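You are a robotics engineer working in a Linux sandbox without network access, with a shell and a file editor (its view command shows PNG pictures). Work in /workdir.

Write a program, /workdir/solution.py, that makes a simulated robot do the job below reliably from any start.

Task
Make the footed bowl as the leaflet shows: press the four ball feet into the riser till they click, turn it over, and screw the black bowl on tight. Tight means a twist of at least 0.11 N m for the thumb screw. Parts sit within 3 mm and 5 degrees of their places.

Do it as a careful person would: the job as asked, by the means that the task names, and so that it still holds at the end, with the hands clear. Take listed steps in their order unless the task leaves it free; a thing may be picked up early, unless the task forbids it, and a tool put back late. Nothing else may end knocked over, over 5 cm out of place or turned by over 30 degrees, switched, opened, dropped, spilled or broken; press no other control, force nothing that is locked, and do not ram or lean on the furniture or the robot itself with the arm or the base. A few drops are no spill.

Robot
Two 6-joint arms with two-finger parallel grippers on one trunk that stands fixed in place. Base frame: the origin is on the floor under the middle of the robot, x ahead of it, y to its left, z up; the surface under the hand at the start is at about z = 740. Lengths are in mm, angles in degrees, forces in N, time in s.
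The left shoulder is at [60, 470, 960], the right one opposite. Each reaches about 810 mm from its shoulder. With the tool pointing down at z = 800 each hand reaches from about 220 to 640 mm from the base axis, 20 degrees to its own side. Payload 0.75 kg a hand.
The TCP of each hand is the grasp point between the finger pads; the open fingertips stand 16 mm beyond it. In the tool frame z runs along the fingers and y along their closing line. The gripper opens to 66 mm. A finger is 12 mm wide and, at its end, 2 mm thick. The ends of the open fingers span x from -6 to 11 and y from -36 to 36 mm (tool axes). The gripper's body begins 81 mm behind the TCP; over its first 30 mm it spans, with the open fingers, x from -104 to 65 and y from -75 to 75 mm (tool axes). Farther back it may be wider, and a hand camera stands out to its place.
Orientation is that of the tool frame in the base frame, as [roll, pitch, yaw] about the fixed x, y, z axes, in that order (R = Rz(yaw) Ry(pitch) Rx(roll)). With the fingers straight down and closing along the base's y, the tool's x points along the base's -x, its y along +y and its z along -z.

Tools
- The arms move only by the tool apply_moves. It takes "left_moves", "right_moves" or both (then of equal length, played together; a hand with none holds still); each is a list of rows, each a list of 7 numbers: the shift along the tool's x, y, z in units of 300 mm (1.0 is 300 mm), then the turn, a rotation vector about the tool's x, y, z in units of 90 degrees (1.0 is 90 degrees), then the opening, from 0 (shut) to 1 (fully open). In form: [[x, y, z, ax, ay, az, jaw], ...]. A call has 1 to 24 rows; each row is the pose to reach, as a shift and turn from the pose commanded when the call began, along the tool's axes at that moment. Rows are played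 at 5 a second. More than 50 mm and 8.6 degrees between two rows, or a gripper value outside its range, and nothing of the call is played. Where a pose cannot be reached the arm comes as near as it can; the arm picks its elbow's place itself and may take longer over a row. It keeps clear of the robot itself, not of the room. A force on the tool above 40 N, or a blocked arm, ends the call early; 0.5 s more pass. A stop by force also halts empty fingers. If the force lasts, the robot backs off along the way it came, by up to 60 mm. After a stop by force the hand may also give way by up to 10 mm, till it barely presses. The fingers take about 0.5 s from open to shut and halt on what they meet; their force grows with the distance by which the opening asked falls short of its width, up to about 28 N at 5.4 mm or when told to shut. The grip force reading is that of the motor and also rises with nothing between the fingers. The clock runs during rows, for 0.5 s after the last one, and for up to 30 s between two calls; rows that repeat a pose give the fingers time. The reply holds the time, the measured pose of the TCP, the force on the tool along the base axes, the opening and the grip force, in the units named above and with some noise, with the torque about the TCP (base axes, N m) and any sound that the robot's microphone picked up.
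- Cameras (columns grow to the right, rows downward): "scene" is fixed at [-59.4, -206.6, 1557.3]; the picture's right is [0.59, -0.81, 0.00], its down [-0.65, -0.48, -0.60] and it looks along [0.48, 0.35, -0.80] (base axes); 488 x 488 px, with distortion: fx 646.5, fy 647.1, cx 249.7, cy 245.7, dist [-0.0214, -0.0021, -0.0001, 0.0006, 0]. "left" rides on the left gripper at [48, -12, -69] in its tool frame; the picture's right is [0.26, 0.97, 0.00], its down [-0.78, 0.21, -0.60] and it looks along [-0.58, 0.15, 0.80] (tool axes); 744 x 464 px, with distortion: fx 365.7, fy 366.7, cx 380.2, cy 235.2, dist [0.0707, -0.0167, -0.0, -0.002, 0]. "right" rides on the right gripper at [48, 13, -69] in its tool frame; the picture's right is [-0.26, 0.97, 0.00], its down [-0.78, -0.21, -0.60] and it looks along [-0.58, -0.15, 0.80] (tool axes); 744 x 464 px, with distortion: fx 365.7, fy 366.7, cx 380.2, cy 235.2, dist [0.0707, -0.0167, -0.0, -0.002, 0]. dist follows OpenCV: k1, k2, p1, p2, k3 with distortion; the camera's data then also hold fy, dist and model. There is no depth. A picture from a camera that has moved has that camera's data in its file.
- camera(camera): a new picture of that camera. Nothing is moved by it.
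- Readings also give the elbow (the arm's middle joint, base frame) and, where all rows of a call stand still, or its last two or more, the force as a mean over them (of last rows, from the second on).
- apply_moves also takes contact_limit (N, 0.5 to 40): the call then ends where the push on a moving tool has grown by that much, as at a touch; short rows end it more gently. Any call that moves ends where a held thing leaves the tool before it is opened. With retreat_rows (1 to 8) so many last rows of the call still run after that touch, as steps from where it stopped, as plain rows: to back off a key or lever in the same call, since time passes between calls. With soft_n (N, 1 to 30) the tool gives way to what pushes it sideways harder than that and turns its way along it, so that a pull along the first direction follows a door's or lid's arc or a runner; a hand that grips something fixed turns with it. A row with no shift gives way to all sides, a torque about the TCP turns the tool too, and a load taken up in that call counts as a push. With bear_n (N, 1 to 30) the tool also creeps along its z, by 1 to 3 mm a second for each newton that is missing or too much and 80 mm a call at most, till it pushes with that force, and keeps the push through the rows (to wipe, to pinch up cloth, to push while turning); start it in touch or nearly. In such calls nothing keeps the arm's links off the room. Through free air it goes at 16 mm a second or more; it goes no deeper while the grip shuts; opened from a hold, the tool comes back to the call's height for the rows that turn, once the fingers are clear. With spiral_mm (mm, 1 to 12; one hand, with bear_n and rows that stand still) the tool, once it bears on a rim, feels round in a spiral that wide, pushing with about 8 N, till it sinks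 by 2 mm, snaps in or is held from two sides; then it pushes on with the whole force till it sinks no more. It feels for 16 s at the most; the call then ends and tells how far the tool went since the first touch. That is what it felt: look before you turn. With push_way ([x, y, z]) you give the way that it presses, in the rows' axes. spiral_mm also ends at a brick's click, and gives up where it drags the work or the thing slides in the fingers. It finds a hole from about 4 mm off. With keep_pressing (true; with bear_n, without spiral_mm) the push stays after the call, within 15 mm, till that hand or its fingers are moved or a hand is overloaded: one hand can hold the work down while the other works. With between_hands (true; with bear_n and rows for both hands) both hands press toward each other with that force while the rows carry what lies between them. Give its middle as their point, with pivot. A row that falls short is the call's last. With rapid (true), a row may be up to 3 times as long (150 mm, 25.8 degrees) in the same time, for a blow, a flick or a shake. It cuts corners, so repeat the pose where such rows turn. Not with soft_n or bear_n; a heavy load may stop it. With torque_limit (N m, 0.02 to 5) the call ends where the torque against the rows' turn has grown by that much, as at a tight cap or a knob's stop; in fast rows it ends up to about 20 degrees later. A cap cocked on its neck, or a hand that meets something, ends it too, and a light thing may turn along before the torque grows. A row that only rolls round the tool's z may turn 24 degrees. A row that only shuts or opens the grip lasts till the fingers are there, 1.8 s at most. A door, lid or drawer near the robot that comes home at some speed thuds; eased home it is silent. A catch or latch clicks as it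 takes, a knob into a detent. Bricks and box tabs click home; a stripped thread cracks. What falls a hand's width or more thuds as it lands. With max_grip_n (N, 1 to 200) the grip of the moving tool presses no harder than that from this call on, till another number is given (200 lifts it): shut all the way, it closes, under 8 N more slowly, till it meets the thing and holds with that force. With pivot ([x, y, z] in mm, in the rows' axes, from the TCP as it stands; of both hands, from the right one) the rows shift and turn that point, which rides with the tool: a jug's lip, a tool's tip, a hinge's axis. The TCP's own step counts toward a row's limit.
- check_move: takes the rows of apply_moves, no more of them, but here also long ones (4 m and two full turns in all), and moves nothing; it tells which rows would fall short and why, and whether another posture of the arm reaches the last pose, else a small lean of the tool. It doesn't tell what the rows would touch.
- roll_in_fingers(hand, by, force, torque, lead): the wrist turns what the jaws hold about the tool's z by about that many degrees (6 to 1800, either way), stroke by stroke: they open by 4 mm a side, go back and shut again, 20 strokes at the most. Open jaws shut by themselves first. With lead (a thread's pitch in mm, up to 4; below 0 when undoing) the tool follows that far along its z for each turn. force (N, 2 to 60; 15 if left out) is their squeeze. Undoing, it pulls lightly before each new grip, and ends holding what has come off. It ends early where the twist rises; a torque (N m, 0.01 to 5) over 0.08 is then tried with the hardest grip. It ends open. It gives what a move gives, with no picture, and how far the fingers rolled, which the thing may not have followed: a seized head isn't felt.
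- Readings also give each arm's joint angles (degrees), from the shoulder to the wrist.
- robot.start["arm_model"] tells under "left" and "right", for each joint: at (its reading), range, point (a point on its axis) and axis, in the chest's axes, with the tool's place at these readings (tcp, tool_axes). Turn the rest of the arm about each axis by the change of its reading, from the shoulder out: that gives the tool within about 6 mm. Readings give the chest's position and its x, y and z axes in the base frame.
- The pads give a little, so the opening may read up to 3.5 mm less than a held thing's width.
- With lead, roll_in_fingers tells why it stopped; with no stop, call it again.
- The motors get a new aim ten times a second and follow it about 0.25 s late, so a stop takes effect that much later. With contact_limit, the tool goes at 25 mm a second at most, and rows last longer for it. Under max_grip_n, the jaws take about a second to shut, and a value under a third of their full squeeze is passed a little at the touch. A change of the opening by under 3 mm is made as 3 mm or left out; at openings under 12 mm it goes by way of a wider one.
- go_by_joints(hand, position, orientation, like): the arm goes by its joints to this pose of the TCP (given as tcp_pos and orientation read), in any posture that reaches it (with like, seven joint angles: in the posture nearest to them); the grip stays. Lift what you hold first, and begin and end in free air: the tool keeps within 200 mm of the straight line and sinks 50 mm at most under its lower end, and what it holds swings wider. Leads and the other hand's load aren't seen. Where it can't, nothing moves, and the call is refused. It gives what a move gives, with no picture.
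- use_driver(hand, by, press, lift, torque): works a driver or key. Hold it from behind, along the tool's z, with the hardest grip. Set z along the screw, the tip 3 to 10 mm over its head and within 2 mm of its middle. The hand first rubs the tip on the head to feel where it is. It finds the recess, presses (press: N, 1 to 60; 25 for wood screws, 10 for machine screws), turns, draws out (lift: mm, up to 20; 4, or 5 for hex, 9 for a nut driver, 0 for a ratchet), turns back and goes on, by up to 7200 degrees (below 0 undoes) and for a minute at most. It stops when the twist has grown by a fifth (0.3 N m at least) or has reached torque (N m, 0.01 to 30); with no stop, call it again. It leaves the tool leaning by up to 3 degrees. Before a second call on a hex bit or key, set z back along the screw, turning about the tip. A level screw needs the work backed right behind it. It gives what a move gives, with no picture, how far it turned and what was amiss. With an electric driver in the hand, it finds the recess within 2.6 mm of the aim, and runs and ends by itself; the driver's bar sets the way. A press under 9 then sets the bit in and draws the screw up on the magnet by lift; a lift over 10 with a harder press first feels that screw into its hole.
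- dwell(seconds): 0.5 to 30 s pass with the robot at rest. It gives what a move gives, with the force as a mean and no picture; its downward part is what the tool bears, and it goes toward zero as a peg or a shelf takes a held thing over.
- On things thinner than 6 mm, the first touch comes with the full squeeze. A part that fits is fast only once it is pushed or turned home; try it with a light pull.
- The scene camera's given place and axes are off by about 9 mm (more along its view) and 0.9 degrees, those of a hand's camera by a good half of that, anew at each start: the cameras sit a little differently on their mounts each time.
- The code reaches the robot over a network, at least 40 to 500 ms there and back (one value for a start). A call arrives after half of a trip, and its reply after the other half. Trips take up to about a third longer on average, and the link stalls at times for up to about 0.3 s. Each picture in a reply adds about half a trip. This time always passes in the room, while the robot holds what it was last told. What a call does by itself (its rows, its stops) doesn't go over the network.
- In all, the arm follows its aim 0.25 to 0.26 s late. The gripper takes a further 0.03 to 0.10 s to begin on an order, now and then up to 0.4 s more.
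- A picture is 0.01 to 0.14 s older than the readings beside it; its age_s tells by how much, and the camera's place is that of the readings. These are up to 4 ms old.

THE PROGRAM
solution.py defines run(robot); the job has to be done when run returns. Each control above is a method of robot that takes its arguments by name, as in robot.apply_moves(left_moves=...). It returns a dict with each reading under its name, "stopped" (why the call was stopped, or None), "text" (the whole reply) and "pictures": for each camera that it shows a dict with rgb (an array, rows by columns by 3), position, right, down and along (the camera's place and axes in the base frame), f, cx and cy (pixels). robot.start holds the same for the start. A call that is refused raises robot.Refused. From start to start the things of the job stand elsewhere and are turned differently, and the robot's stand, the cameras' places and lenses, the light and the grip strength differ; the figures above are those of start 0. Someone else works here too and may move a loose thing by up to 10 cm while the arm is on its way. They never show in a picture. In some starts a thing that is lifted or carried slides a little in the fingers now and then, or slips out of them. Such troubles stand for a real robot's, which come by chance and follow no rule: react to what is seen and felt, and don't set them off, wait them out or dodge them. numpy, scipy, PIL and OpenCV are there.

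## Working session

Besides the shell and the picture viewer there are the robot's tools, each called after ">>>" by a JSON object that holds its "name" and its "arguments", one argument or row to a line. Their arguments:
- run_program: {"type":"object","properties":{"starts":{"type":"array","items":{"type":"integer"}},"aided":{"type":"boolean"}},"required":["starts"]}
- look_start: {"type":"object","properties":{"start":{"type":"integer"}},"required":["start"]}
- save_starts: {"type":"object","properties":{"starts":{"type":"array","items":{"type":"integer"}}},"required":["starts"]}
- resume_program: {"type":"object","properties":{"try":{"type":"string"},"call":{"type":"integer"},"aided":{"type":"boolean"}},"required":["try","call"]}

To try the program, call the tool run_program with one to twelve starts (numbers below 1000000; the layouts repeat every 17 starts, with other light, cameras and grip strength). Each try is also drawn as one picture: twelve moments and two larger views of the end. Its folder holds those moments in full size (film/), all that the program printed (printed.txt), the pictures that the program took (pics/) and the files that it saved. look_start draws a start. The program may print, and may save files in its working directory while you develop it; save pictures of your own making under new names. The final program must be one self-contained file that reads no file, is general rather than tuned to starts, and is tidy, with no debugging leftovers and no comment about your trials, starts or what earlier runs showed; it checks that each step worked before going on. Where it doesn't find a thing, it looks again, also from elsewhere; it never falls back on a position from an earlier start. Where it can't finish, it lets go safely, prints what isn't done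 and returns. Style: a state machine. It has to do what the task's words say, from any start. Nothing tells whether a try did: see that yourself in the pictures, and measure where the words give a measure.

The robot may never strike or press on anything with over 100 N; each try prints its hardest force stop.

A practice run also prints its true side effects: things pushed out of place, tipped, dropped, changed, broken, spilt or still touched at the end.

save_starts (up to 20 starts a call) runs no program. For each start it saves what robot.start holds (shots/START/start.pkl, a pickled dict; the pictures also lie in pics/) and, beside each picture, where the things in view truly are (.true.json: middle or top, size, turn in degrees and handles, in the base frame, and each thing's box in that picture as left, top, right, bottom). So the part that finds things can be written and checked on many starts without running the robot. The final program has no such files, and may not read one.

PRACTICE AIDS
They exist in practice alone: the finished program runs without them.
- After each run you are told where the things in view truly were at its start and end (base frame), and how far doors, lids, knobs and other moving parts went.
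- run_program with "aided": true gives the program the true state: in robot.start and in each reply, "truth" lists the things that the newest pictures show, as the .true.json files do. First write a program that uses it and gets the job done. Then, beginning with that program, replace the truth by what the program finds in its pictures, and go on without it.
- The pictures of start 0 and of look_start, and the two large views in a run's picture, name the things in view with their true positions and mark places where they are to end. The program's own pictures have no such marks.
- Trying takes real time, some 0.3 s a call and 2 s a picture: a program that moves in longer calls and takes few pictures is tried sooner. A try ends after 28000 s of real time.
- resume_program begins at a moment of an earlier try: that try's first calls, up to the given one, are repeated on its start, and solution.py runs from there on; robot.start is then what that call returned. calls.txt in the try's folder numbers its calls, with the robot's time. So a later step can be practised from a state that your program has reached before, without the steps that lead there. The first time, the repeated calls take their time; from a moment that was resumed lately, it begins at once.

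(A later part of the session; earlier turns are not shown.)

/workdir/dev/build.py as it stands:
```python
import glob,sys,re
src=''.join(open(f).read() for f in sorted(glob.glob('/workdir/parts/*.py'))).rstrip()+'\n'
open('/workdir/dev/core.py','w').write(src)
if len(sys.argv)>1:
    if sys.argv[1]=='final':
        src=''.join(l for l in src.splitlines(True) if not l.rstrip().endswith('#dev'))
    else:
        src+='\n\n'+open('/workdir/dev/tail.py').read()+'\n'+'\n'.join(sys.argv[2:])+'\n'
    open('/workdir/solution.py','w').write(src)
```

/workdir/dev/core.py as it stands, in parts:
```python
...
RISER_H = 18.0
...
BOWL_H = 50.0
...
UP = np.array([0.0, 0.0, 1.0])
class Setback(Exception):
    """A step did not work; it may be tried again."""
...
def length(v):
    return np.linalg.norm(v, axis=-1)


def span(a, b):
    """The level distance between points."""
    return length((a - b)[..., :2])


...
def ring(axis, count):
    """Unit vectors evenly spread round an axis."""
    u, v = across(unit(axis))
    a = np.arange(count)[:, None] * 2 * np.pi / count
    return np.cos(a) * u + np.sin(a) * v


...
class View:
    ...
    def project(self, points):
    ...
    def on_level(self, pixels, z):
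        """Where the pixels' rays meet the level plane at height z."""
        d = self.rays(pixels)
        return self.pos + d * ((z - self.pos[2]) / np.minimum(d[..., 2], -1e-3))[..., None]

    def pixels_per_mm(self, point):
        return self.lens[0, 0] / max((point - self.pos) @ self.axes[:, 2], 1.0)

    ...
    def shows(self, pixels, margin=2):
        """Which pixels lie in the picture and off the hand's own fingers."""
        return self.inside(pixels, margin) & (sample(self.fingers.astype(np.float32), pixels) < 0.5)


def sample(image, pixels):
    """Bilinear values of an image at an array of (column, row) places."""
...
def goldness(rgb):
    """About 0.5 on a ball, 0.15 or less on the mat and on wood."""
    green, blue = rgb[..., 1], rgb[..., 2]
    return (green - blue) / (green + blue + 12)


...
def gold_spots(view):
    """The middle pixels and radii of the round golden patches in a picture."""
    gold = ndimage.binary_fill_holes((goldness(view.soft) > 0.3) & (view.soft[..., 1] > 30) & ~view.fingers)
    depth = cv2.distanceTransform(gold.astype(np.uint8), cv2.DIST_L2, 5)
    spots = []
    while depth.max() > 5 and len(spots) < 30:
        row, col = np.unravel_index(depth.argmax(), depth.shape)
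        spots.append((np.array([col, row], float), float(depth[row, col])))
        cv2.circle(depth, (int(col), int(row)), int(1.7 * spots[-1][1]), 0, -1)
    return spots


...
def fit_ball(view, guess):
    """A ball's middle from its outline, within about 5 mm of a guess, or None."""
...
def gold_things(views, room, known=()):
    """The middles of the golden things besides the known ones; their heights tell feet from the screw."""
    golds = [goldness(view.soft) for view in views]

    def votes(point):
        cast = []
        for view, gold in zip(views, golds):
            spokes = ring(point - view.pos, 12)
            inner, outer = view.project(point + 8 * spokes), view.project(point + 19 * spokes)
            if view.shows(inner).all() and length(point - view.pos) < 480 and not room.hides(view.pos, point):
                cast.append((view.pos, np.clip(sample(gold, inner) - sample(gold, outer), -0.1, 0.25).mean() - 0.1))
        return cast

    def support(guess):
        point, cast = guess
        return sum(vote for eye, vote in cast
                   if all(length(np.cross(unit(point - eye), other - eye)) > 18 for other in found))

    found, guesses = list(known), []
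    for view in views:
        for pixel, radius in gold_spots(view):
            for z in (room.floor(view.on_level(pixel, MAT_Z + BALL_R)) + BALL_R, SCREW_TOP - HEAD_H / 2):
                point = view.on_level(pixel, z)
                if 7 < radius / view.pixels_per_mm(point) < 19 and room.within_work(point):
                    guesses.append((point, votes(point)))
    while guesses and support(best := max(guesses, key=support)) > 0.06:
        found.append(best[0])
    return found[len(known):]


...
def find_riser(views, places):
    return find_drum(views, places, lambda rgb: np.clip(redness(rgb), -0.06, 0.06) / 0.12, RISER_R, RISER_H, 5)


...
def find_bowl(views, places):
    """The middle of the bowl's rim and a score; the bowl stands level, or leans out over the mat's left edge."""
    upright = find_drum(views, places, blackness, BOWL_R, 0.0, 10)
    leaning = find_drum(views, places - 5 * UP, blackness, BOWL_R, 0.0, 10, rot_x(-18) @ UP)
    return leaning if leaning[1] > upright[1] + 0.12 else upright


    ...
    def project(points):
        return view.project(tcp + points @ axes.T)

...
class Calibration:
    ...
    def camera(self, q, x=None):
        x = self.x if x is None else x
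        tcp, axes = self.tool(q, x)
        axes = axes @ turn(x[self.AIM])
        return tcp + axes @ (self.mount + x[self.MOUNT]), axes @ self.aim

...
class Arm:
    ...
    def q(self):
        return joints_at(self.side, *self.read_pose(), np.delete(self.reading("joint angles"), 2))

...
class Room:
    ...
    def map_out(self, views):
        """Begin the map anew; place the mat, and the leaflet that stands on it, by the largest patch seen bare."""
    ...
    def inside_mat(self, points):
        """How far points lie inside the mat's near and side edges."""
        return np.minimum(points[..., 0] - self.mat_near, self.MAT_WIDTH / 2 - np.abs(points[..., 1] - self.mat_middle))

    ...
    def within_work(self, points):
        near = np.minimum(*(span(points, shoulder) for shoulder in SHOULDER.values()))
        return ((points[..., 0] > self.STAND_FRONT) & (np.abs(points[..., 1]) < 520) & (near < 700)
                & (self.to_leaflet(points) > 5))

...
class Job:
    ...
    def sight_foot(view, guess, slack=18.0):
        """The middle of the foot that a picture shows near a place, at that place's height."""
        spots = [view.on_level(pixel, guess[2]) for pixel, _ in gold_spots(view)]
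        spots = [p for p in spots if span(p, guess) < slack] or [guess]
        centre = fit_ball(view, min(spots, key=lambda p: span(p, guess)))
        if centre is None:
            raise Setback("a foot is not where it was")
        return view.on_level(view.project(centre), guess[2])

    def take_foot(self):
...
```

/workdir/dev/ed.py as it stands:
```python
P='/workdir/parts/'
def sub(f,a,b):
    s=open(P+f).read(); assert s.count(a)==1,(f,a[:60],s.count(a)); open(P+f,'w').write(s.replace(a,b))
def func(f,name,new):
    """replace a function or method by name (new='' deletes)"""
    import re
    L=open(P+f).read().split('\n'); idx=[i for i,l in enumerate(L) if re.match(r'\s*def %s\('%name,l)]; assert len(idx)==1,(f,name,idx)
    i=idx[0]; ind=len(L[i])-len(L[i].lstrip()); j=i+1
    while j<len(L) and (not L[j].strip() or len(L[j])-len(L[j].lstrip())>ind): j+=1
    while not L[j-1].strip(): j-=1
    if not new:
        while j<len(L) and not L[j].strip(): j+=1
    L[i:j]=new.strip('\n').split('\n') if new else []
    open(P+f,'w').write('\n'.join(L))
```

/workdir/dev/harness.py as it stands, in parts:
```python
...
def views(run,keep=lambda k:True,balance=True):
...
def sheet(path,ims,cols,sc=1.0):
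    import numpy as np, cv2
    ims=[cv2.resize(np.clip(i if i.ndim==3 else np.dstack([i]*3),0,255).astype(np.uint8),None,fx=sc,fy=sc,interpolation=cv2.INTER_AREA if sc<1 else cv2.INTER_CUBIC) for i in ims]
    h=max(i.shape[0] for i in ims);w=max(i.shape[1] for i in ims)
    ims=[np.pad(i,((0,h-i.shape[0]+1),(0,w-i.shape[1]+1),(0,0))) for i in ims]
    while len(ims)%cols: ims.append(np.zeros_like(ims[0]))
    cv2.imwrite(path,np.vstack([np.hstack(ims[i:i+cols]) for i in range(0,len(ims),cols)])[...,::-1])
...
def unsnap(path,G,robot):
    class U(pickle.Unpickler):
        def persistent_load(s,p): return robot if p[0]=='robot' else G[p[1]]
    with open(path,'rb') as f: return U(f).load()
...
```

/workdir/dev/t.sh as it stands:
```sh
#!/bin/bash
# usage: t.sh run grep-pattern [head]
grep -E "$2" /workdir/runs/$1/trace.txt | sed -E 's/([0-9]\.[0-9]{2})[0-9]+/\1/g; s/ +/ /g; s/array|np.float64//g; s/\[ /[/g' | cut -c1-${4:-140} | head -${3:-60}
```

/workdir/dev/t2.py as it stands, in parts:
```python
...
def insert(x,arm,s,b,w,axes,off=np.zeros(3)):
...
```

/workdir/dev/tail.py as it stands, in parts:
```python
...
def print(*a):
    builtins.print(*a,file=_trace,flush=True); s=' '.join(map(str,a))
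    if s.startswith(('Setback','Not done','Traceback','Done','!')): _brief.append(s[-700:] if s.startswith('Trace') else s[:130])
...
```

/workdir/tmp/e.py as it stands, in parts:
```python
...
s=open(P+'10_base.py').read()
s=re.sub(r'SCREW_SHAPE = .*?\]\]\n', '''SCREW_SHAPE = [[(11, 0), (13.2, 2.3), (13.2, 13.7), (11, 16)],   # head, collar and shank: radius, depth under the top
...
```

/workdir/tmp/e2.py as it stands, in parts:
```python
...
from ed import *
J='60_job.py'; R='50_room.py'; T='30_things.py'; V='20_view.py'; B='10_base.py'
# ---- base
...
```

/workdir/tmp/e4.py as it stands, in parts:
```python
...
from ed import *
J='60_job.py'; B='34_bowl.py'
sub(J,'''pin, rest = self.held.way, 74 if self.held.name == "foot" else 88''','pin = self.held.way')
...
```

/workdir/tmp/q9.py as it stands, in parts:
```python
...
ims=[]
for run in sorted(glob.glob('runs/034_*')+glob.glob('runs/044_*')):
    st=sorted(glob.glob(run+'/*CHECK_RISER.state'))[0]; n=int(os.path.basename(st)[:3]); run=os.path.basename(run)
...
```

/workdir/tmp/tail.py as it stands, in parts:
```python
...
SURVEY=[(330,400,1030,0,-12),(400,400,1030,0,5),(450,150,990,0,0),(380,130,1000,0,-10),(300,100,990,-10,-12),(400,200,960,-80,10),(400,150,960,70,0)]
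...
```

>>> {"name": "run_program", "arguments": {
  "starts": [56,57,58,59,60,61,62,63,64,65,66,67]
}}

```text
start 56: the program did not end by itself; ended at 96 s after 40 calls; force stops 0; side effects: none; picture: runs/045_start56/film.png
truly, at the start (base frame, mm): round riser middle [382.0, 242.0, 758.0], turned -93.0 degrees; black bowl middle [424.0, 391.0, 774.0], turned 175.0 degrees; ball foot middle [399.0, -130.0, 751.0], turned -32.0 degrees; ball foot middle [322.0, 396.0, 760.0], turned -124.0 degrees; ball foot middle [359.0, 151.0, 760.0], turned 176.0 degrees; ball foot middle [288.0, -148.0, 750.0], turned 46.0 degrees; thumb screw middle [423.0, 49.0, 770.0], turned -93.0 degrees; teal t-shirt middle [428.0, -339.0, 772.0], its own corners (two of the hem, then the upper outer ends) [[403.0, -366.0, 741.0], [413.0, -307.0, 741.0], [398.0, -248.0, 741.0], [472.0, -383.0, 741.0]], the middle of its top edge [443.0, -315.0, 801.0], 19% lying open; bowl project board middle [472.0, 237.0, 752.0], turned -93.0 degrees; bowl leaflet middle [646.0, 229.0, 882.0], turned -93.0 degrees
truly, at the end (base frame, mm): round riser middle [382.0, 242.0, 758.0], turned -93.0 degrees; black bowl middle [424.0, 391.0, 774.0], turned 175.0 degrees; ball foot middle [399.0, -130.0, 751.0], turned -32.0 degrees; ball foot middle [322.0, 396.0, 760.0], turned -124.0 degrees; ball foot middle [359.0, 151.0, 760.0], turned 176.0 degrees; ball foot middle [288.0, -148.0, 750.0], turned 46.0 degrees; thumb screw middle [423.0, 49.0, 770.0], turned -93.0 degrees; teal t-shirt middle [428.0, -339.0, 772.0], its own corners (two of the hem, then the upper outer ends) [[403.0, -366.0, 741.0], [413.0, -307.0, 741.0], [398.0, -248.0, 741.0], [472.0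, -383.0, 741.0]], the middle of its top edge [443.0, -315.0, 801.0], 19% lying open; bowl project board middle [472.0, 237.0, 752.0], turned -93.0 degrees; bowl leaflet middle [646.0, 229.0, 882.0], turned -93.0 degrees

start 57: the program ran to its end; ended at 1219 s after 632 calls; force stops 0; side effects: none; picture: runs/045_start57/film.png
truly, at the start (base frame, mm): round riser middle [391.0, 232.0, 758.0], turned -89.0 degrees; black bowl middle [429.0, 403.0, 774.0], turned 46.0 degrees; ball foot middle [326.0, -57.0, 750.0], turned -17.0 degrees; ball foot middle [407.0, -11.0, 760.0], turned -11.0 degrees; ball foot middle [511.0, 272.0, 760.0], turned 43.0 degrees; ball foot middle [530.0, 118.0, 760.0], turned -53.0 degrees; thumb screw middle [444.0, 43.0, 770.0], turned -89.0 degrees; teal t-shirt middle [428.0, -288.0, 772.0], its own corners (two of the hem, then the upper outer ends) [[403.0, -316.0, 741.0], [413.0, -257.0, 741.0], [398.0, -198.0, 741.0], [473.0, -333.0, 741.0]], the middle of its top edge [443.0, -265.0, 801.0], 19% lying open; bowl leaflet middle [655.0, 236.0, 882.0], turned -89.0 degrees; bowl project board middle [481.0, 233.0, 752.0], turned -89.0 degrees
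truly, at the end (base frame, mm): round riser middle [385.0, 222.0, 781.0], turned -31.0 degrees; black bowl middle [385.0, 222.0, 812.0], turned -43.0 degrees; ball foot middle [348.0, 213.0, 766.0], turned 85.0 degrees; thumb screw middle [385.0, 222.0, 796.0], turned -142.0 degrees; teal t-shirt middle [428.0, -288.0, 772.0], its own corners (two of the hem, then the upper outer ends) [[403.0, -316.0, 741.0], [413.0, -257.0, 741.0], [398.0, -198.0, 741.0], [473.0, -333.0, 741.0]], the middle of its top edge [443.0, -265.0, 801.0], 19% lying open; beige diamond middle [385.0, -667.0, 748.0], turned -68.0 degrees; black diamond middle [460.0, -667.0, 757.0], turned -106.0 degrees; beige diamond middle [310.0, -667.0, 748.0], turned -94.0 degrees; bowl project board middle [481.0, 234.0, 752.0], turned -89.0 degrees; bowl leaflet middle [655.0, 236.0, 882.0], turned -89.0 degrees
Setback in take_foot: no loose foot was seen
Done: the footed bowl is made.

start 58: the program ran to its end; ended at 1176 s after 605 calls; force stops 0; side effects: none; picture: runs/045_start58/film.png
truly, at the start (base frame, mm): round riser middle [380.0, 183.0, 758.0], turned -95.0 degrees; black bowl middle [410.0, 377.0, 774.0], turned 39.0 degrees; ball foot middle [237.0, -30.0, 760.0], turned 65.0 degrees; ball foot middle [392.0, -99.0, 757.0], turned 113.0 degrees; ball foot middle [476.0, 192.0, 760.0], turned -131.0 degrees; ball foot middle [297.0, 258.0, 760.0], turned 161.0 degrees; thumb screw middle [413.0, -11.0, 770.0], turned -95.0 degrees; bowl project board middle [470.0, 175.0, 752.0], turned -95.0 degrees; bowl leaflet middle [643.0, 159.0, 882.0], turned -95.0 degrees; teal t-shirt middle [428.0, -388.0, 772.0], its own corners (two of the hem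, then the upper outer ends) [[403.0, -416.0, 741.0], [414.0, -357.0, 741.0], [398.0, -298.0, 741.0], [473.0, -433.0, 741.0]], the middle of its top edge [443.0, -365.0, 801.0], 19% lying open
truly, at the end (base frame, mm): round riser middle [297.0, 195.0, 781.0], turned -101.0 degrees; black bowl middle [297.0, 195.0, 812.0], turned -62.0 degrees; ball foot middle [276.0, 226.0, 766.0], turned 36.0 degrees; ball foot middle [328.0, 216.0, 766.0], turned 67.0 degrees; thumb screw middle [297.0, 195.0, 796.0], turned 176.0 degrees; teal t-shirt middle [428.0, -388.0, 772.0], its own corners (two of the hem, then the upper outer ends) [[403.0, -416.0, 741.0], [414.0, -357.0, 741.0], [398.0, -298.0, 741.0], [473.0, -433.0, 741.0]], the middle of its top edge [443.0, -365.0, 801.0], 19% lying open; beige diamond middle [385.0, -767.0, 748.0], turned -68.0 degrees; black diamond middle [460.0, -767.0, 757.0], turned -106.0 degrees; beige diamond middle [310.0, -767.0, 748.0], turned -94.0 degrees; bowl project board middle [469.0, 175.0, 752.0], turned -95.0 degrees
Setback in take_foot: no loose foot was seen
Setback in take_foot: no loose foot was seen
Done: the footed bowl is made.

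start 59: the program ran to its end; ended at 1195 s after 619 calls; force stops 0; side effects: none; picture: runs/045_start59/film.png
truly, at the start (base frame, mm): round riser middle [423.0, 141.0, 758.0], turned -87.0 degrees; black bowl middle [363.0, 346.0, 774.0], turned 98.0 degrees; ball foot middle [334.0, 185.0, 760.0], turned 120.0 degrees; ball foot middle [553.0, 191.0, 760.0], turned 72.0 degrees; ball foot middle [569.0, -105.0, 760.0], turned -8.0 degrees; ball foot middle [438.0, -206.0, 757.0], turned 160.0 degrees; thumb screw middle [483.0, -46.0, 770.0], turned -87.0 degrees; bowl project board middle [513.0, 146.0, 752.0], turned -87.0 degrees; bowl leaflet middle [687.0, 154.0, 882.0], turned -87.0 degrees
truly, at the end (base frame, mm): round riser middle [319.0, 137.0, 781.0], turned -76.0 degrees; black bowl middle [319.0, 137.0, 812.0], turned -10.0 degrees; ball foot middle [287.0, 156.0, 766.0], turned 30.0 degrees; ball foot middle [339.0, 169.0, 766.0], turned 133.0 degrees; thumb screw middle [319.0, 137.0, 796.0], turned -153.0 degrees; teal t-shirt middle [478.0, -439.0, 772.0], its own corners (two of the hem, then the upper outer ends) [[453.0, -466.0, 741.0], [463.0, -407.0, 741.0], [448.0, -348.0, 741.0], [522.0, -483.0, 741.0]], the middle of its top edge [493.0, -415.0, 801.0], 19% lying open
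Setback in lay_down: stopped in row 12 (right hand): the held thing left the tool; the commanded pose is now the measured one
Setback in turn_over: stopped in row 13 (left hand): the held thing left the tool; the commanded pose is now the measured one
Done: the footed bowl is made.

start 60: the program did not end by itself; ended at 79 s after 38 calls; force stops 0; side effects: none; picture: runs/045_start60/film.png
truly, at the start (base frame, mm): round riser middle [380.0, 90.0, 758.0], turned -91.0 degrees; black bowl middle [444.0, 308.0, 774.0], turned 75.0 degrees; ball foot middle [285.0, 52.0, 760.0], turned -68.0 degrees; ball foot middle [503.0, -29.0, 759.0], turned 128.0 degrees; ball foot middle [474.0, -128.0, 760.0], turned -47.0 degrees; ball foot middle [295.0, -235.0, 751.0], turned -95.0 degrees; thumb screw middle [428.0, -100.0, 770.0], turned -91.0 degrees; bowl project board middle [470.0, 89.0, 752.0], turned -91.0 degrees; bowl leaflet middle [644.0, 87.0, 882.0], turned -91.0 degrees
truly, at the end (base frame, mm): round riser middle [380.0, 90.0, 758.0], turned -91.0 degrees; black bowl middle [444.0, 308.0, 774.0], turned 75.0 degrees; ball foot middle [285.0, 52.0, 760.0], turned -68.0 degrees; ball foot middle [503.0, -29.0, 759.0], turned 128.0 degrees; ball foot middle [474.0, -128.0, 760.0], turned -47.0 degrees; ball foot middle [295.0, -235.0, 751.0], turned -95.0 degrees; thumb screw middle [428.0, -100.0, 770.0], turned -91.0 degrees; bowl project board middle [470.0, 89.0, 752.0], turned -91.0 degrees; bowl leaflet middle [644.0, 87.0, 882.0], turned -91.0 degrees; teal t-shirt middle [428.0, -489.0, 772.0], its own corners (two of the hem, then the upper outer ends) [[403.0, -516.0, 741.0], [413.0, -457.0, 741.0],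 [398.0, -398.0, 741.0], [472.0, -533.0, 741.0]], the middle of its top edge [443.0, -465.0, 801.0], 19% lying open

start 61: the program ran to its end; ended at 1112 s after 560 calls; force stops 0; side effects: none; picture: runs/045_start61/film.png
truly, at the start (base frame, mm): round riser middle [389.0, 159.0, 758.0], turned -94.0 degrees; black bowl middle [452.0, 317.0, 774.0], turned -36.0 degrees; ball foot middle [267.0, 57.0, 760.0], turned 157.0 degrees; ball foot middle [417.0, 17.0, 760.0], turned -59.0 degrees; ball foot middle [353.0, -38.0, 760.0], turned 152.0 degrees; ball foot middle [334.0, -140.0, 756.0], turned -43.0 degrees; thumb screw middle [425.0, -34.0, 770.0], turned -94.0 degrees; bowl project board middle [479.0, 153.0, 752.0], turned -94.0 degrees; bowl leaflet middle [652.0, 140.0, 882.0], turned -94.0 degrees; teal t-shirt middle [428.0, -339.0, 772.0], its own corners (two of the hem, then the upper outer ends) [[403.0, -366.0, 741.0], [413.0, -307.0, 741.0], [398.0, -248.0, 741.0], [472.0, -383.0, 741.0]], the middle of its top edge [443.0, -315.0, 801.0], 19% lying open
truly, at the end (base frame, mm): round riser middle [291.0, 249.0, 781.0], turned 12.0 degrees; black bowl middle [290.0, 249.0, 812.0], turned -84.0 degrees; thumb screw middle [291.0, 249.0, 796.0], turned -164.0 degrees; teal t-shirt middle [428.0, -339.0, 772.0], its own corners (two of the hem, then the upper outer ends) [[403.0, -366.0, 741.0], [413.0, -307.0, 741.0], [398.0, -248.0, 741.0], [472.0, -383.0, 741.0]], the middle of its top edge [443.0, -315.0, 801.0], 19% lying open; beige diamond middle [385.0, -717.0, 748.0], turned -68.0 degrees; black diamond middle [460.0, -717.0, 757.0], turned -106.0 degrees; beige diamond middle [310.0, -717.0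, 748.0], turned -94.0 degrees; bowl project board middle [478.0, 153.0, 752.0], turned -94.0 degrees
Done: the footed bowl is made.

start 62: the program ran to its end; ended at 1575 s after 824 calls; force stops 0; side effects: none; picture: runs/045_start62/film.png
truly, at the start (base frame, mm): round riser middle [430.0, 78.0, 758.0], turned -90.0 degrees; black bowl middle [447.0, 355.0, 772.0], turned 73.0 degrees; ball foot middle [314.0, -226.0, 751.0], turned -47.0 degrees; ball foot middle [324.0, -72.0, 760.0], turned -91.0 degrees; ball foot middle [553.0, -169.0, 760.0], turned -98.0 degrees; ball foot middle [486.0, -163.0, 760.0], turned -179.0 degrees; thumb screw middle [478.0, -112.0, 770.0], turned -90.0 degrees; teal t-shirt middle [478.0, -439.0, 772.0], its own corners (two of the hem, then the upper outer ends) [[453.0, -466.0, 741.0], [463.0, -407.0, 741.0], [448.0, -348.0, 741.0], [522.0, -483.0, 741.0]], the middle of its top edge [493.0, -415.0, 801.0], 19% lying open; bowl project board middle [520.0, 78.0, 752.0], turned -90.0 degrees; bowl leaflet middle [694.0, 76.0, 882.0], turned -90.0 degrees
truly, at the end (base frame, mm): round riser middle [335.0, 112.0, 781.0], turned -68.0 degrees; black bowl middle [335.0, 112.0, 812.0], turned -88.0 degrees; ball foot middle [320.0, 77.0, 766.0], turned -16.0 degrees; thumb screw middle [335.0, 112.0, 796.0], turned 145.0 degrees; teal t-shirt middle [478.0, -439.0, 772.0], its own corners (two of the hem, then the upper outer ends) [[453.0, -466.0, 741.0], [463.0, -407.0, 741.0], [448.0, -348.0, 741.0], [522.0, -483.0, 741.0]], the middle of its top edge [493.0, -415.0, 801.0], 19% lying open
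Setback in check_riser: the riser is not where it was
Setback in take_foot: no loose foot was seen
Setback in take_foot: no loose foot was seen
Done: the footed bowl is made.

start 63: the program ran to its end; ended at 1222 s after 526 calls; force stops 0; side effects: none; picture: runs/045_start63/film.png
truly, at the start (base frame, mm): round riser middle [388.0, 123.0, 758.0], turned -91.0 degrees; black bowl middle [339.0, 330.0, 774.0], turned -164.0 degrees; ball foot middle [484.0, 90.0, 760.0], turned -78.0 degrees; ball foot middle [517.0, 13.0, 760.0], turned -137.0 degrees; ball foot middle [459.0, 237.0, 760.0], turned 74.0 degrees; ball foot middle [510.0, -101.0, 760.0], turned 38.0 degrees; thumb screw middle [433.0, -69.0, 770.0], turned -91.0 degrees; bowl project board middle [478.0, 120.0, 752.0], turned -91.0 degrees; bowl leaflet middle [651.0, 116.0, 882.0], turned -91.0 degrees; teal t-shirt middle [428.0, -389.0, 772.0], its own corners (two of the hem, then the upper outer ends) [[403.0, -416.0, 741.0], [413.0, -357.0, 741.0], [398.0, -298.0, 741.0], [472.0, -433.0, 741.0]], the middle of its top edge [443.0, -365.0, 801.0], 19% lying open
truly, at the end (base frame, mm): round riser middle [386.0, 148.0, 781.0], turned -69.0 degrees; black bowl middle [385.0, 148.0, 812.0], turned 89.0 degrees; thumb screw middle [386.0, 148.0, 796.0], turned -170.0 degrees; teal t-shirt middle [428.0, -389.0, 772.0], its own corners (two of the hem, then the upper outer ends) [[403.0, -416.0, 741.0], [413.0, -357.0, 741.0], [398.0, -298.0, 741.0], [472.0, -433.0, 741.0]], the middle of its top edge [443.0, -365.0, 801.0], 19% lying open; beige diamond middle [385.0, -767.0, 748.0], turned -68.0 degrees; black diamond middle [460.0, -767.0, 757.0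], turned -106.0 degrees; beige diamond middle [310.0, -767.0, 748.0], turned -94.0 degrees
Done: the footed bowl is made.

start 64: the program ran to its end; ended at 1358 s after 653 calls; force stops 0; side effects: none; picture: runs/045_start64/film.png
truly, at the start (base frame, mm): round riser middle [436.0, 24.0, 758.0], turned -89.0 degrees; black bowl middle [372.0, 179.0, 774.0], turned -177.0 degrees; ball foot middle [472.0, -255.0, 752.0], turned -43.0 degrees; ball foot middle [314.0, -30.0, 760.0], turned -156.0 degrees; ball foot middle [561.0, -89.0, 760.0], turned -91.0 degrees; ball foot middle [528.0, 27.0, 760.0], turned 114.0 degrees; thumb screw middle [490.0, -165.0, 770.0], turned -89.0 degrees; bowl project board middle [526.0, 26.0, 752.0], turned -89.0 degrees; teal t-shirt middle [478.0, -439.0, 772.0], its own corners (two of the hem, then the upper outer ends) [[453.0, -466.0, 741.0], [463.0, -407.0, 741.0], [448.0, -348.0, 741.0], [522.0, -483.0, 741.0]], the middle of its top edge [493.0, -415.0, 801.0], 19% lying open; bowl leaflet middle [700.0, 30.0, 882.0], turned -89.0 degrees
truly, at the end (base frame, mm): round riser middle [327.0, 95.0, 781.0], turned 91.0 degrees; black bowl middle [328.0, 94.0, 812.0], turned 138.0 degrees; thumb screw middle [327.0, 95.0, 796.0], turned -144.0 degrees; teal t-shirt middle [478.0, -439.0, 772.0], its own corners (two of the hem, then the upper outer ends) [[453.0, -466.0, 741.0], [463.0, -407.0, 741.0], [448.0, -348.0, 741.0], [522.0, -483.0, 741.0]], the middle of its top edge [493.0, -415.0, 801.0], 19% lying open
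Setback in check_top: the riser does not stand on its feet
Done: the footed bowl is made.

start 65: the program ran to its end; ended at 1314 s after 640 calls; force stops 0; side effects: none; picture: runs/045_start65/film.png
truly, at the start (base frame, mm): round riser middle [413.0, 269.0, 758.0], turned -91.0 degrees; black bowl middle [431.0, 497.0, 774.0], turned 131.0 degrees; ball foot middle [298.0, 182.0, 760.0], turned -86.0 degrees; ball foot middle [518.0, -129.0, 750.0], turned 98.0 degrees; ball foot middle [535.0, 23.0, 760.0], turned 6.0 degrees; ball foot middle [424.0, 130.0, 760.0], turned -72.0 degrees; thumb screw middle [461.0, 78.0, 770.0], turned -91.0 degrees; bowl project board middle [503.0, 268.0, 752.0], turned -91.0 degrees; bowl leaflet middle [677.0, 266.0, 882.0], turned -91.0 degrees; teal t-shirt middle [478.0, -339.0, 772.0], its own corners (two of the hem, then the upper outer ends) [[453.0, -366.0, 741.0], [463.0, -307.0, 741.0], [448.0, -248.0, 741.0], [522.0, -383.0, 741.0]], the middle of its top edge [493.0, -315.0, 801.0], 19% lying open
truly, at the end (base frame, mm): round riser middle [376.0, 272.0, 781.0], turned -45.0 degrees; black bowl middle [376.0, 271.0, 812.0], turned 30.0 degrees; thumb screw middle [376.0, 272.0, 796.0], turned -150.0 degrees; teal t-shirt middle [478.0, -339.0, 772.0], its own corners (two of the hem, then the upper outer ends) [[453.0, -366.0, 741.0], [463.0, -307.0, 741.0], [448.0, -248.0, 741.0], [522.0, -383.0, 741.0]], the middle of its top edge [493.0, -315.0, 801.0], 19% lying open; bowl project board middle [502.0, 268.0, 752.0], turned -91.0 degrees; beige diamond middle [360.0, -717.0, 748.0], turned -94.0 degrees; beige diamond middle [435.0, -717.0, 748.0], turned -68.0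 degrees; black diamond middle [510.0, -717.0, 757.0], turned -106.0 degrees; bowl leaflet middle [676.0, 266.0, 882.0], turned -91.0 degrees
Done: the footed bowl is made.

start 66: the program ran to its end; ended at 1263 s after 632 calls; force stops 0; side effects: none; picture: runs/045_start66/film.png
truly, at the start (base frame, mm): round riser middle [423.0, 127.0, 758.0], turned -90.0 degrees; black bowl middle [427.0, 359.0, 774.0], turned 66.0 degrees; ball foot middle [555.0, -28.0, 760.0], turned -28.0 degrees; ball foot middle [538.0, 53.0, 760.0], turned -128.0 degrees; ball foot middle [304.0, -63.0, 760.0], turned -45.0 degrees; ball foot middle [424.0, -7.0, 760.0], turned -140.0 degrees; thumb screw middle [474.0, -62.0, 770.0], turned -90.0 degrees; bowl project board middle [513.0, 128.0, 752.0], turned -90.0 degrees; teal t-shirt middle [478.0, -339.0, 772.0], its own corners (two of the hem, then the upper outer ends) [[453.0, -366.0, 741.0], [463.0, -307.0, 741.0], [448.0, -248.0, 741.0], [522.0, -383.0, 741.0]], the middle of its top edge [493.0, -315.0, 801.0], 19% lying open
truly, at the end (base frame, mm): round riser middle [323.0, 140.0, 781.0], turned -44.0 degrees; black bowl middle [322.0, 141.0, 812.0], turned -33.0 degrees; ball foot middle [322.0, 178.0, 766.0], turned 133.0 degrees; ball foot middle [285.0, 139.0, 766.0], turned -136.0 degrees; thumb screw middle [322.0, 140.0, 796.0], turned -145.0 degrees; teal t-shirt middle [478.0, -339.0, 772.0], its own corners (two of the hem, then the upper outer ends) [[453.0, -366.0, 741.0], [463.0, -307.0, 741.0], [448.0, -248.0, 741.0], [522.0, -383.0, 741.0]], the middle of its top edge [493.0, -315.0, 801.0], 19% lying open; beige diamond middle [360.0, -717.0, 748.0], turned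 -94.0 degrees; beige diamond middle [435.0, -717.0, 748.0], turned -68.0 degrees; black diamond middle [510.0, -717.0, 757.0], turned -106.0 degrees
Setback in lay_down: stopped in row 6 (right hand): the held thing left the tool; the commanded pose is now the measured one
Done: the footed bowl is made.

start 67: the program ran to its end; ended at 1842 s after 674 calls; force stops 0; side effects: none; picture: runs/045_start67/film.png
truly, at the start (base frame, mm): round riser middle [394.0, 35.0, 758.0], turned -88.0 degrees; black bowl middle [440.0, 272.0, 774.0], turned 105.0 degrees; ball foot middle [293.0, 212.0, 760.0], turned 21.0 degrees; ball foot middle [255.0, -324.0, 751.0], turned -21.0 degrees; ball foot middle [537.0, -35.0, 760.0], turned -32.0 degrees; ball foot middle [410.0, -126.0, 760.0], turned -72.0 degrees; thumb screw middle [450.0, -153.0, 770.0], turned -88.0 degrees; bowl project board middle [484.0, 38.0, 752.0], turned -88.0 degrees; bowl leaflet middle [657.0, 43.0, 882.0], turned -88.0 degrees; teal t-shirt middle [428.0, -488.0, 772.0], its own corners (two of the hem, then the upper outer ends) [[403.0, -516.0, 741.0], [414.0, -457.0, 741.0], [398.0, -398.0, 741.0], [473.0, -533.0, 741.0]], the middle of its top edge [443.0, -465.0, 801.0], 19% lying open
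truly, at the end (base frame, mm): round riser middle [390.0, 48.0, 758.0], turned -89.0 degrees; black bowl middle [440.0, 272.0, 774.0], turned 105.0 degrees; ball foot middle [418.0, 21.0, 773.0], turned 123.0 degrees; ball foot middle [417.0, 75.0, 773.0], turned 146.0 degrees; ball foot middle [241.0, -19.0, 760.0], turned -176.0 degrees; ball foot middle [364.0, 20.0, 773.0], turned 63.0 degrees; thumb screw middle [450.0, -153.0, 770.0], turned -88.0 degrees; teal t-shirt middle [428.0, -488.0, 772.0], its own corners (two of the hem, then the upper outer ends) [[403.0, -516.0, 741.0], [414.0, -457.0, 741.0], [398.0, -398.0, 741.0], [473.0, -533.0, 741.0]], the middle of its top edge [443.0, -465.0, 801.0], 19% lying open
Setback in take_foot: a foot lies where no hand can take it
Setback in take_foot: a foot lies where no hand can take it
Setback in take_foot: a foot lies where no hand can take it
Setback in take_foot: a foot lies where no hand can take it
Setback in take_foot: a foot lies where no hand can take it
Not done: the four feet pressed into the riser, the riser turned over, the bowl set on the riser, the screw tightened
```

```bash
cd /workdir; for s in 56 60; do ls runs/045_start$s; cat runs/045_start$s/printed.txt | tail -5; tail -5 runs/045_start$s/trace.txt; tail -3 runs/045_start$s/calls.txt; done; free -m; dmesg 2>/dev/null | tail -5; ps aux --sort=-rss | head -5 | cut -c1-200
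```

```text
000_SURVEY.state
calls.txt
film
film.png
log.pkl
pics
printed.txt
solution.py
trace.txt
-- SURVEY #0 t0
left 9 views 9 on grid 4 unseen 0 19
right 10 views 8 on grid 4 unseen 0 2
match [(-7194, 0, 0), (-1463, 0, -1), (-92, 0, -2)]
38 90.8 s camera
39 94.0 s apply_moves
40 95.1 s camera
000_SURVEY.state
calls.txt
film
film.png
log.pkl
pics
printed.txt
solution.py
trace.txt
-- SURVEY #0 t0
left 9 views 9 on grid 4 unseen 1 16
right 9 views 9 on grid 4 unseen 0 25
match [(-7074, -1, 2), (-1106, -1, 1), (-221, -1, 0)]
36 74.8 s camera
37 78.2 s apply_moves
38 78.4 s camera
               total        used        free      shared  buff/cache   available
Mem:            3984         273        3787          13          94        3710
Swap:              0           0           0
USER       PID %CPU %MEM    VSZ   RSS TTY      STAT START   TIME COMMAND
root         1  0.3  0.3  67392 14592 ?        S<Ll  2026   4:48 /process_api --firecracker-init --addr 0.0.0.0:2024 --max-ws-buffer-size 32768 --block-local-connections --log-vsock-port 5002 --contro
agent    23768  0.0  0.1   7112  4220 ?        R    02:43   0:00 ps aux --sort=-rss
agent      449  0.0  0.0   6256  3476 ?        Ss    2026   0:00 bash /dev/fd/3
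```

```bash
cd /workdir; for s in 57 58 62; do echo == $s; dev/t.sh 045_start$s 'Setback|^gold|views|^foot|SURVEY|lay at' 22 130; done; echo == 67;  dev/t.sh 045_start67 'Setback|^gold|^foot|lay at|raised' 26 130
```

```text
== 57
-- SURVEY #0 t0
left 9 views 9 on grid 4 unseen 1 18
right 10 views 7 on grid 3 unseen 1 13
gold [378.8 4.4 761.1] [502. 135.7 761.1] [418.5 67.6 780. ] [485.8 293.3 761.1]
foot [485.4 292.6 761.1] tilt 85 heading -18 left carry lean 0 gap 10.0 cost 0.1
 lay at [460. 290. 761.1] cost 0.6 lean 11 tilt 74 heading 30
foot [460.2 291. 761.1] tilt 69 heading 28 left fit lean 30 gap 7.5 cost -0.7
foot [502.2 135.4 761.1] tilt 84 heading 7 left fit lean 38 gap 10.5 cost 0.3
foot [378.6 5.7 761.1] tilt 81 heading 49 right carry lean 12 gap 14.0 cost 0.5
 lay at [250. 20. 761.1] cost 1.2 lean 4 tilt 74 heading -135
foot [248.2 23.5 761.1] tilt 83 heading -132 left fit lean 32 gap 5.5 cost 1.4
Setback in take_foot: no loose foot was seen
-- SURVEY #287 t551
left 6 views 6 on grid 4 unseen 0 3
right 5 views 3 on grid 4 unseen 0 5
gold [418.7 60.4 780. ] [303.6 -39.3 752.1]
foot [303.4 -39. 752.1] tilt 66 heading 129 right carry lean 0 gap 10.1 cost 0.4
 lay at [250. 20. 761.1] cost 0.9 lean 8 tilt 74 heading -135
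foot [253.4 20.2 761.1] tilt 85 heading -137 left fit lean 36 gap 3.0 cost 2.0
== 58
-- SURVEY #0 t0
left 9 views 9 on grid 4 unseen 0 6
right 9 views 8 on grid 4 unseen 0 18
gold [451.7 188.8 761.1] [262.1 235.1 761.1] [399.7 -22.2 780. ] [221.7 -50.9 761.1]
foot [262.3 234.5 761.1] tilt 82 heading 106 left fit lean 34 gap 5.3 cost 1.0
foot [449.6 189.5 761.1] tilt 83 heading 173 left carry lean 0 gap 15.3 cost 0.1
 lay at [430. 230. 761.1] cost 0.8 lean 9 tilt 74 heading 75
foot [436.2 227.5 761.1] tilt 86 heading 82 left fit lean 34 gap 5.3 cost 1.5
foot [221.7 -50.1 761.1] tilt 85 heading -19 left carry lean 12 gap 14.0 cost 0.7
 lay at [400. 80. 761.1] cost 1.5 lean 22 tilt 74 heading 30
foot [400.1 82. 761.1] tilt 68 heading 27 left fit lean 30 gap 12.6 cost -0.6
Setback in take_foot: no loose foot was seen
-- SURVEY #242 t462
left 5 views 5 on grid 4 unseen 3 26
right 5 views 4 on grid 4 unseen 0 6
gold [399.7 -17.1 780. ]
Setback in take_foot: no loose foot was seen
-- SURVEY #266 t522
left 5 views 5 on grid 4 unseen 0 20
right 4 views 4 on grid 4 unseen 0 23
gold [399.5 -18.1 780. ] [387.3 -106.7 752.1]
foot [387.6 -107. 752.1] tilt 180 heading 81 right carry lean 36 gap 13.5 cost 3.4
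== 62
-- SURVEY #0 t0
left 9 views 9 on grid 4 unseen 0 20
right 9 views 9 on grid 4 unseen 0 5
gold [490.4 -173.8 761.1] [550.7 -172.5 761.1] [479.2 -113.1 780. ] [320.2 -76.1 761.1] [317.1 -226.2 752.1]
foot [321.1 -76. 761.1] tilt 82 heading -29 left carry lean 24 gap 13.0 cost 0.7
 lay at [280. -10. 761.1] cost 0.8 lean 15 tilt 74 heading -105
foot [279.8 -7.5 761.1] tilt 86 heading -106 left fit lean 40 gap 12.7 cost 0.3
Setback in check_riser: the riser is not where it was
-- SURVEY #201 t336
left 7 views 7 on grid 4 unseen 1 18
right 4 views 4 on grid 4 unseen 0 14
gold [479.6 -117.7 780. ] [315.8 -226.1 752.1] [550.4 -170.5 761.1] [491.7 -173.9 761.1]
foot [317.7 -227.2 752.1] tilt 84 heading -107 right carry lean 0 gap 15.3 cost 0.2
 lay at [280. -10. 761.1] cost 1.5 lean 10 tilt 74 heading -150
foot [280.5 -10.9 761.1] tilt 68 heading -151 left fit lean 28 gap 12.7 cost -0.3
foot [491.2 -173.4 761.1] tilt 83 heading 120 right carry lean 0 gap 10.7 cost 0.0
 lay at [310. 20. 761.1] cost 1.4 lean 9 tilt 74 heading -135
foot [308.8 22.9 761.1] tilt 82 heading -134 left fit lean 36 gap 6.2 cost 0.6
foot [549.9 -170.2 761.1] tilt 83 heading -38 right carry lean 24 gap 13.4 cost 0.9
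 lay at [280. 50. 761.1] cost 2.7 lean 15 tilt 74 heading 105
foot [283.7 53.3 761.1] tilt 69 heading 114 left fit lean 22 gap 12.9 cost 0.6
Setback in take_foot: no loose foot was seen
== 67
gold [416.9 -128.5 761.1] [550.7 -37.8 761.1] [307.9 214.6 761.1] [457.6 -158.7 780. ] [263.3 -318.3 752.1]
 raised 0.7
foot [310.4 215.5 761.1] tilt 82 heading -39 left carry lean 0 gap 15.3 cost 0.2
 lay at [310. 230. 761.1] cost 0.6 lean 8 tilt 74 heading 105
 raised 0.2
foot [306.9 228. 761.1] tilt 84 heading 102 left fit lean 38 gap 6.8 cost 0.5
 raised -0.1
foot [416.5 -128.3 761.1] tilt 85 heading -14 right carry lean 0 gap 15.3 cost 0.0
 lay at [310. 20. 761.1] cost 1.3 lean 11 tilt 74 heading -105
 raised 0.7
foot [309. 19. 761.1] tilt 67 heading -104 left fit lean 28 gap 8.6 cost -0.4
 raised 0.0
foot [551. -36.9 761.1] tilt 83 heading -94 right carry lean 36 gap 5.5 cost 2.0
 lay at [280. -10. 761.1] cost 5.2 lean 12 tilt 110 heading -120
 raised 1.0
Setback in take_foot: a foot lies where no hand can take it
gold [459.6 -155.1 780. ] [257.1 -12.8 761.1] [269.8 -313.9 752.1]
 raised 0.6
Setback in take_foot: a foot lies where no hand can take it
gold [459.3 -155.1 780. ] [264.5 -318.7 752.1] [255.8 -12.2 761.1]
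 raised 0.3
foot [263.9 -318.8 752.1] tilt 169 heading 147 right carry lean 36 gap 9.8 cost 2.7
 lay at [310. 20. 761.1] cost 4.7 lean 40 tilt 96 heading -90
Setback in take_foot: a foot is not where it was
gold [255.3 -11.9 761.1] [460.5 -157.4 780. ] [288.6 65.7 761.1]
 raised 0.1
```

```bash
cd /workdir; cat > tmp/q11.py <<'E'
import sys,glob,os,resource; sys.path.insert(0,'dev')
from harness import *
import cv2, numpy as np, core
from core import *
np.set_printoptions(precision=2,suppress=True,linewidth=200)
def survey_views(run,i):
    S=sorted(glob.glob('runs/'+run+'/*.state')); k=[j for j,s in enumerate(S) if 'SURVEY' in s][i]
    a,b=[int(os.path.basename(S[j])[:3]) for j in (k,k+1)]
    job=unsnap(S[k+1],vars(core),None); vs=views(run,lambda q:a<q['n']<=b and q['tag'].startswith('sweep'))
    if i==0:
        for v in vs: v.pos,v.axes=getattr(job,v.side).cal.camera(v.q)
    return job,vs
if __name__=='__main__':
  ims=[]
  for run,i,p in (('045_start57',0,[303.5,-39,752.1]),('045_start58',0,[387.5,-107,752.1]),('045_start58',1,[387.5,-107,752.1])):
    job,vs=survey_views(run,i); p=np.array(p); row=[]
    for v in vs:
        c=v.project(p)
        if v.shows(c,5) and length(p-v.pos)<480:
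            gold=goldness(v.soft); sp=ring(p-v.pos,12)
            inner,outer=sample(gold,v.project(p+8*sp)),sample(gold,v.project(p+19*sp))
            spots=[(q,r/v.pixels_per_mm(p)) for q,r in gold_spots(v) if length(q-c)<20]
            print(run,i,v.side,'in %.2f out %.2f'%(inner.mean(),outer.mean()),'vote %.2f'%(np.clip(inner-outer,-.1,.25).mean()-.1),[round(s[1],1) for s in spots])
            x,y=c.astype(int); im=np.pad(v.rgb,((50,50),(50,50),(0,0)))[y:y+100,x:x+100]; row.append(im)
    ims+=(row+[np.zeros((100,100,3))]*8)[:8]
  sheet('tmp/a.png',ims,8,1.8)
E
python3 tmp/q11.py
```

```text
045_start57 0 left in 0.48 out 0.09 vote 0.14 [np.float64(6.6), np.float64(5.1), np.float64(4.6)]
045_start57 0 left in 0.49 out 0.10 vote 0.14 [np.float64(6.2), np.float64(6.0), np.float64(5.5)]
045_start57 0 left in 0.45 out 0.09 vote 0.13 [np.float64(6.7)]
045_start57 0 right in 0.47 out 0.10 vote 0.14 [np.float64(10.8)]
045_start57 0 right in 0.42 out 0.07 vote 0.13 [np.float64(5.7)]
045_start57 0 right in 0.46 out 0.10 vote 0.12 [np.float64(5.9), np.float64(4.6), np.float64(3.8)]
045_start57 0 right in 0.41 out 0.10 vote 0.09 [np.float64(6.2)]
045_start58 0 left in 0.38 out 0.10 vote 0.07 [np.float64(8.5)]
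045_start58 0 left in 0.41 out 0.08 vote 0.12 []
045_start58 0 left in 0.41 out 0.08 vote 0.10 [np.float64(5.9), np.float64(5.4)]
045_start58 0 left in 0.41 out 0.06 vote 0.12 []
045_start58 0 right in 0.44 out 0.10 vote 0.10 [np.float64(5.5), np.float64(4.5), np.float64(4.1)]
045_start58 0 right in 0.44 out 0.25 vote 0.02 [np.float64(7.6), np.float64(7.4)]
045_start58 0 right in 0.45 out 0.10 vote 0.11 [np.float64(6.2)]
045_start58 0 right in 0.39 out 0.08 vote 0.10 []
045_start58 0 right in 0.44 out 0.08 vote 0.11 [np.float64(6.1)]
045_start58 0 right in 0.42 out 0.10 vote 0.10 [np.float64(5.6), np.float64(4.5)]
```

View /workdir/tmp/a.png

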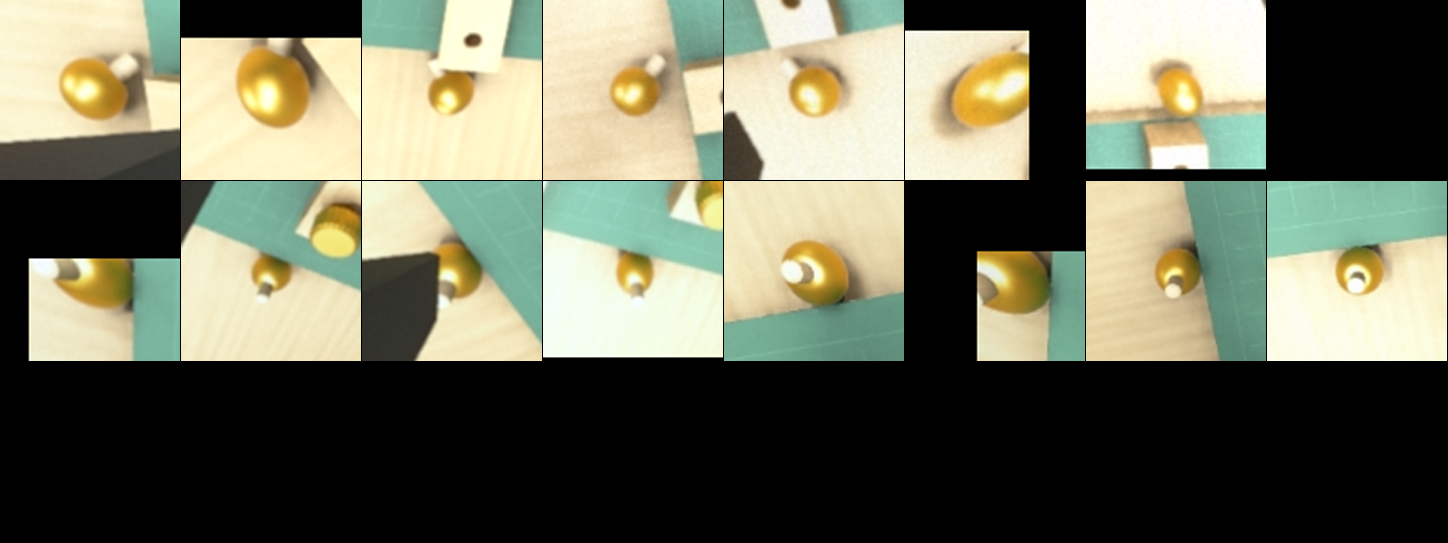

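```bash
cd /workdir; python3 - <<'E'
import sys; sys.path.insert(0,'dev')
from ed import *
sub('30_things.py','''    """The middle pixels and radii of the round golden patches in a picture."""
    gold = ndimage.binary_fill_holes((goldness(view.soft) > 0.3) & (view.soft[..., 1] > 30) & ~view.fingers)
    depth = cv2.distanceTransform(gold.astype(np.uint8), cv2.DIST_L2, 5)
''','''    """The middle pixels and radii of the round golden patches in a picture; a glint or a pin may notch them."""
    gold = ((goldness(view.soft) > 0.3) & (view.soft[..., 1] > 30) & ~view.fingers).astype(np.uint8)
    for outline in cv2.findContours(gold, cv2.RETR_EXTERNAL, cv2.CHAIN_APPROX_SIMPLE)[0]:
        hull = cv2.convexHull(outline)
        roundish = cv2.contourArea(hull) > 1.9 * cv2.minEnclosingCircle(hull)[1] ** 2
        cv2.fillPoly(gold, [hull if roundish else outline], 1)
    depth = cv2.distanceTransform(gold, cv2.DIST_L2, 5)
''')
sub('30_things.py','if 7 < radius','if 6 < radius')
sub('60_job.py','''        spots = [p for p in spots if span(p, guess) < slack] or [guess]
        centre = fit_ball(view, min(spots, key=lambda p: span(p, guess)))
        if centre is None:
            raise Setback("a foot is not where it was")
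        return view.on_level(view.project(centre), guess[2])
''','''        for spot in sorted((p for p in spots if span(p, guess) < slack), key=lambda p: span(p, guess))[:1] + [guess]:
            if (centre := fit_ball(view, spot)) is not None:
                return view.on_level(view.project(centre), guess[2])
        raise Setback("a foot is not where it was")
''')
s=open('tmp/q11.py').read()
s=s.replace("a,b=[int(os.path.basename(S[j])[:3]) for j in (k,k+1)]","num=lambda s:int(os.path.basename(s).split('_')[0]); a=num(S[k]); k=[j for j,s in enumerate(S) if num(s)>a][0]-1; b=num(S[k+1])")
open('tmp/q11.py','w').write(s)
E
cp dev/core.py dev/core_old.py; python3 dev/build.py; cat > tmp/q12.py <<'E'
import sys; sys.path.insert(0,'tmp')
from q11 import *
import core_old as old
for run in sorted(glob.glob('runs/044_*')+glob.glob('runs/045_*')):
    n=len(glob.glob(run+'/*SURVEY.state')); run=os.path.basename(run); out=[]
    for i in range(min(n,4)):
        try: job,vs=survey_views(run,i)
        except IndexError: continue
        a,b=[[p for p in f(vs,job.room) if span(p,job.riser)>60] for f in (old.gold_things,gold_things)]
        out.append('%d>%d'%(len(a),len(b))+''.join(' +%s'%p.round() for p in b if all(span(p,q)>12 for q in a))+''.join(' -%s'%p.round() for p in a if all(span(p,q)>12 for q in b)))
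    print(run[9:],' | '.join(out))
E
python3 tmp/q12.py
cat > tmp/q13.py <<'E'
import sys; sys.path.insert(0,'tmp')
from q11 import *
m=lambda t:print(t,resource.getrusage(0).ru_maxrss//1024,'MB')
m('start'); job,vs=survey_views('045_start57',0); r=job.room
for v in vs: v.soft,v.light
m('views'); r.map_out(vs); m('map')
places=r.cells[::2,::2].reshape(-1,3); places=places[r.within_work(places)]
find_bowl(vs,places[::2]+BOWL_H*UP); m('bowl'); find_riser(vs,places[r.inside_mat(places)>20]+RISER_H*UP); m('riser'); gold_things(vs,r); m('gold')
E
python3 tmp/q13.py
```

```text
43 5>5 | 4>4 | 3>3 +[499. -47. 761.] -[489. -34. 780.] | 2>2
45 5>5 | 1>1
47 5>5
49 5>5 | 2>2 | 2>2 | 2>2
50 5>5
51 5>5 | 3>3
52 5>5
53 5>5
54 5>5
55 5>5
56 
57 5>5 | 2>2
58 4>5 +[ 385. -105.  752.] | 1>2 +[ 385. -106.  752.] | 2>2
59 5>5 | 3>3 | 1>1
60 
61 5>5
62 5>5 | 4>5 +[533.   3. 761.] | 1>1 | 2>2
63 5>5
64 5>5 | 1>1
65 5>5
66 5>5 | 5>5
67 5>5 | 3>3 | 3>3 | 3>3
start 91 MB
views 383 MB
map 391 MB
bowl 457 MB
riser 457 MB
gold 457 MB
```

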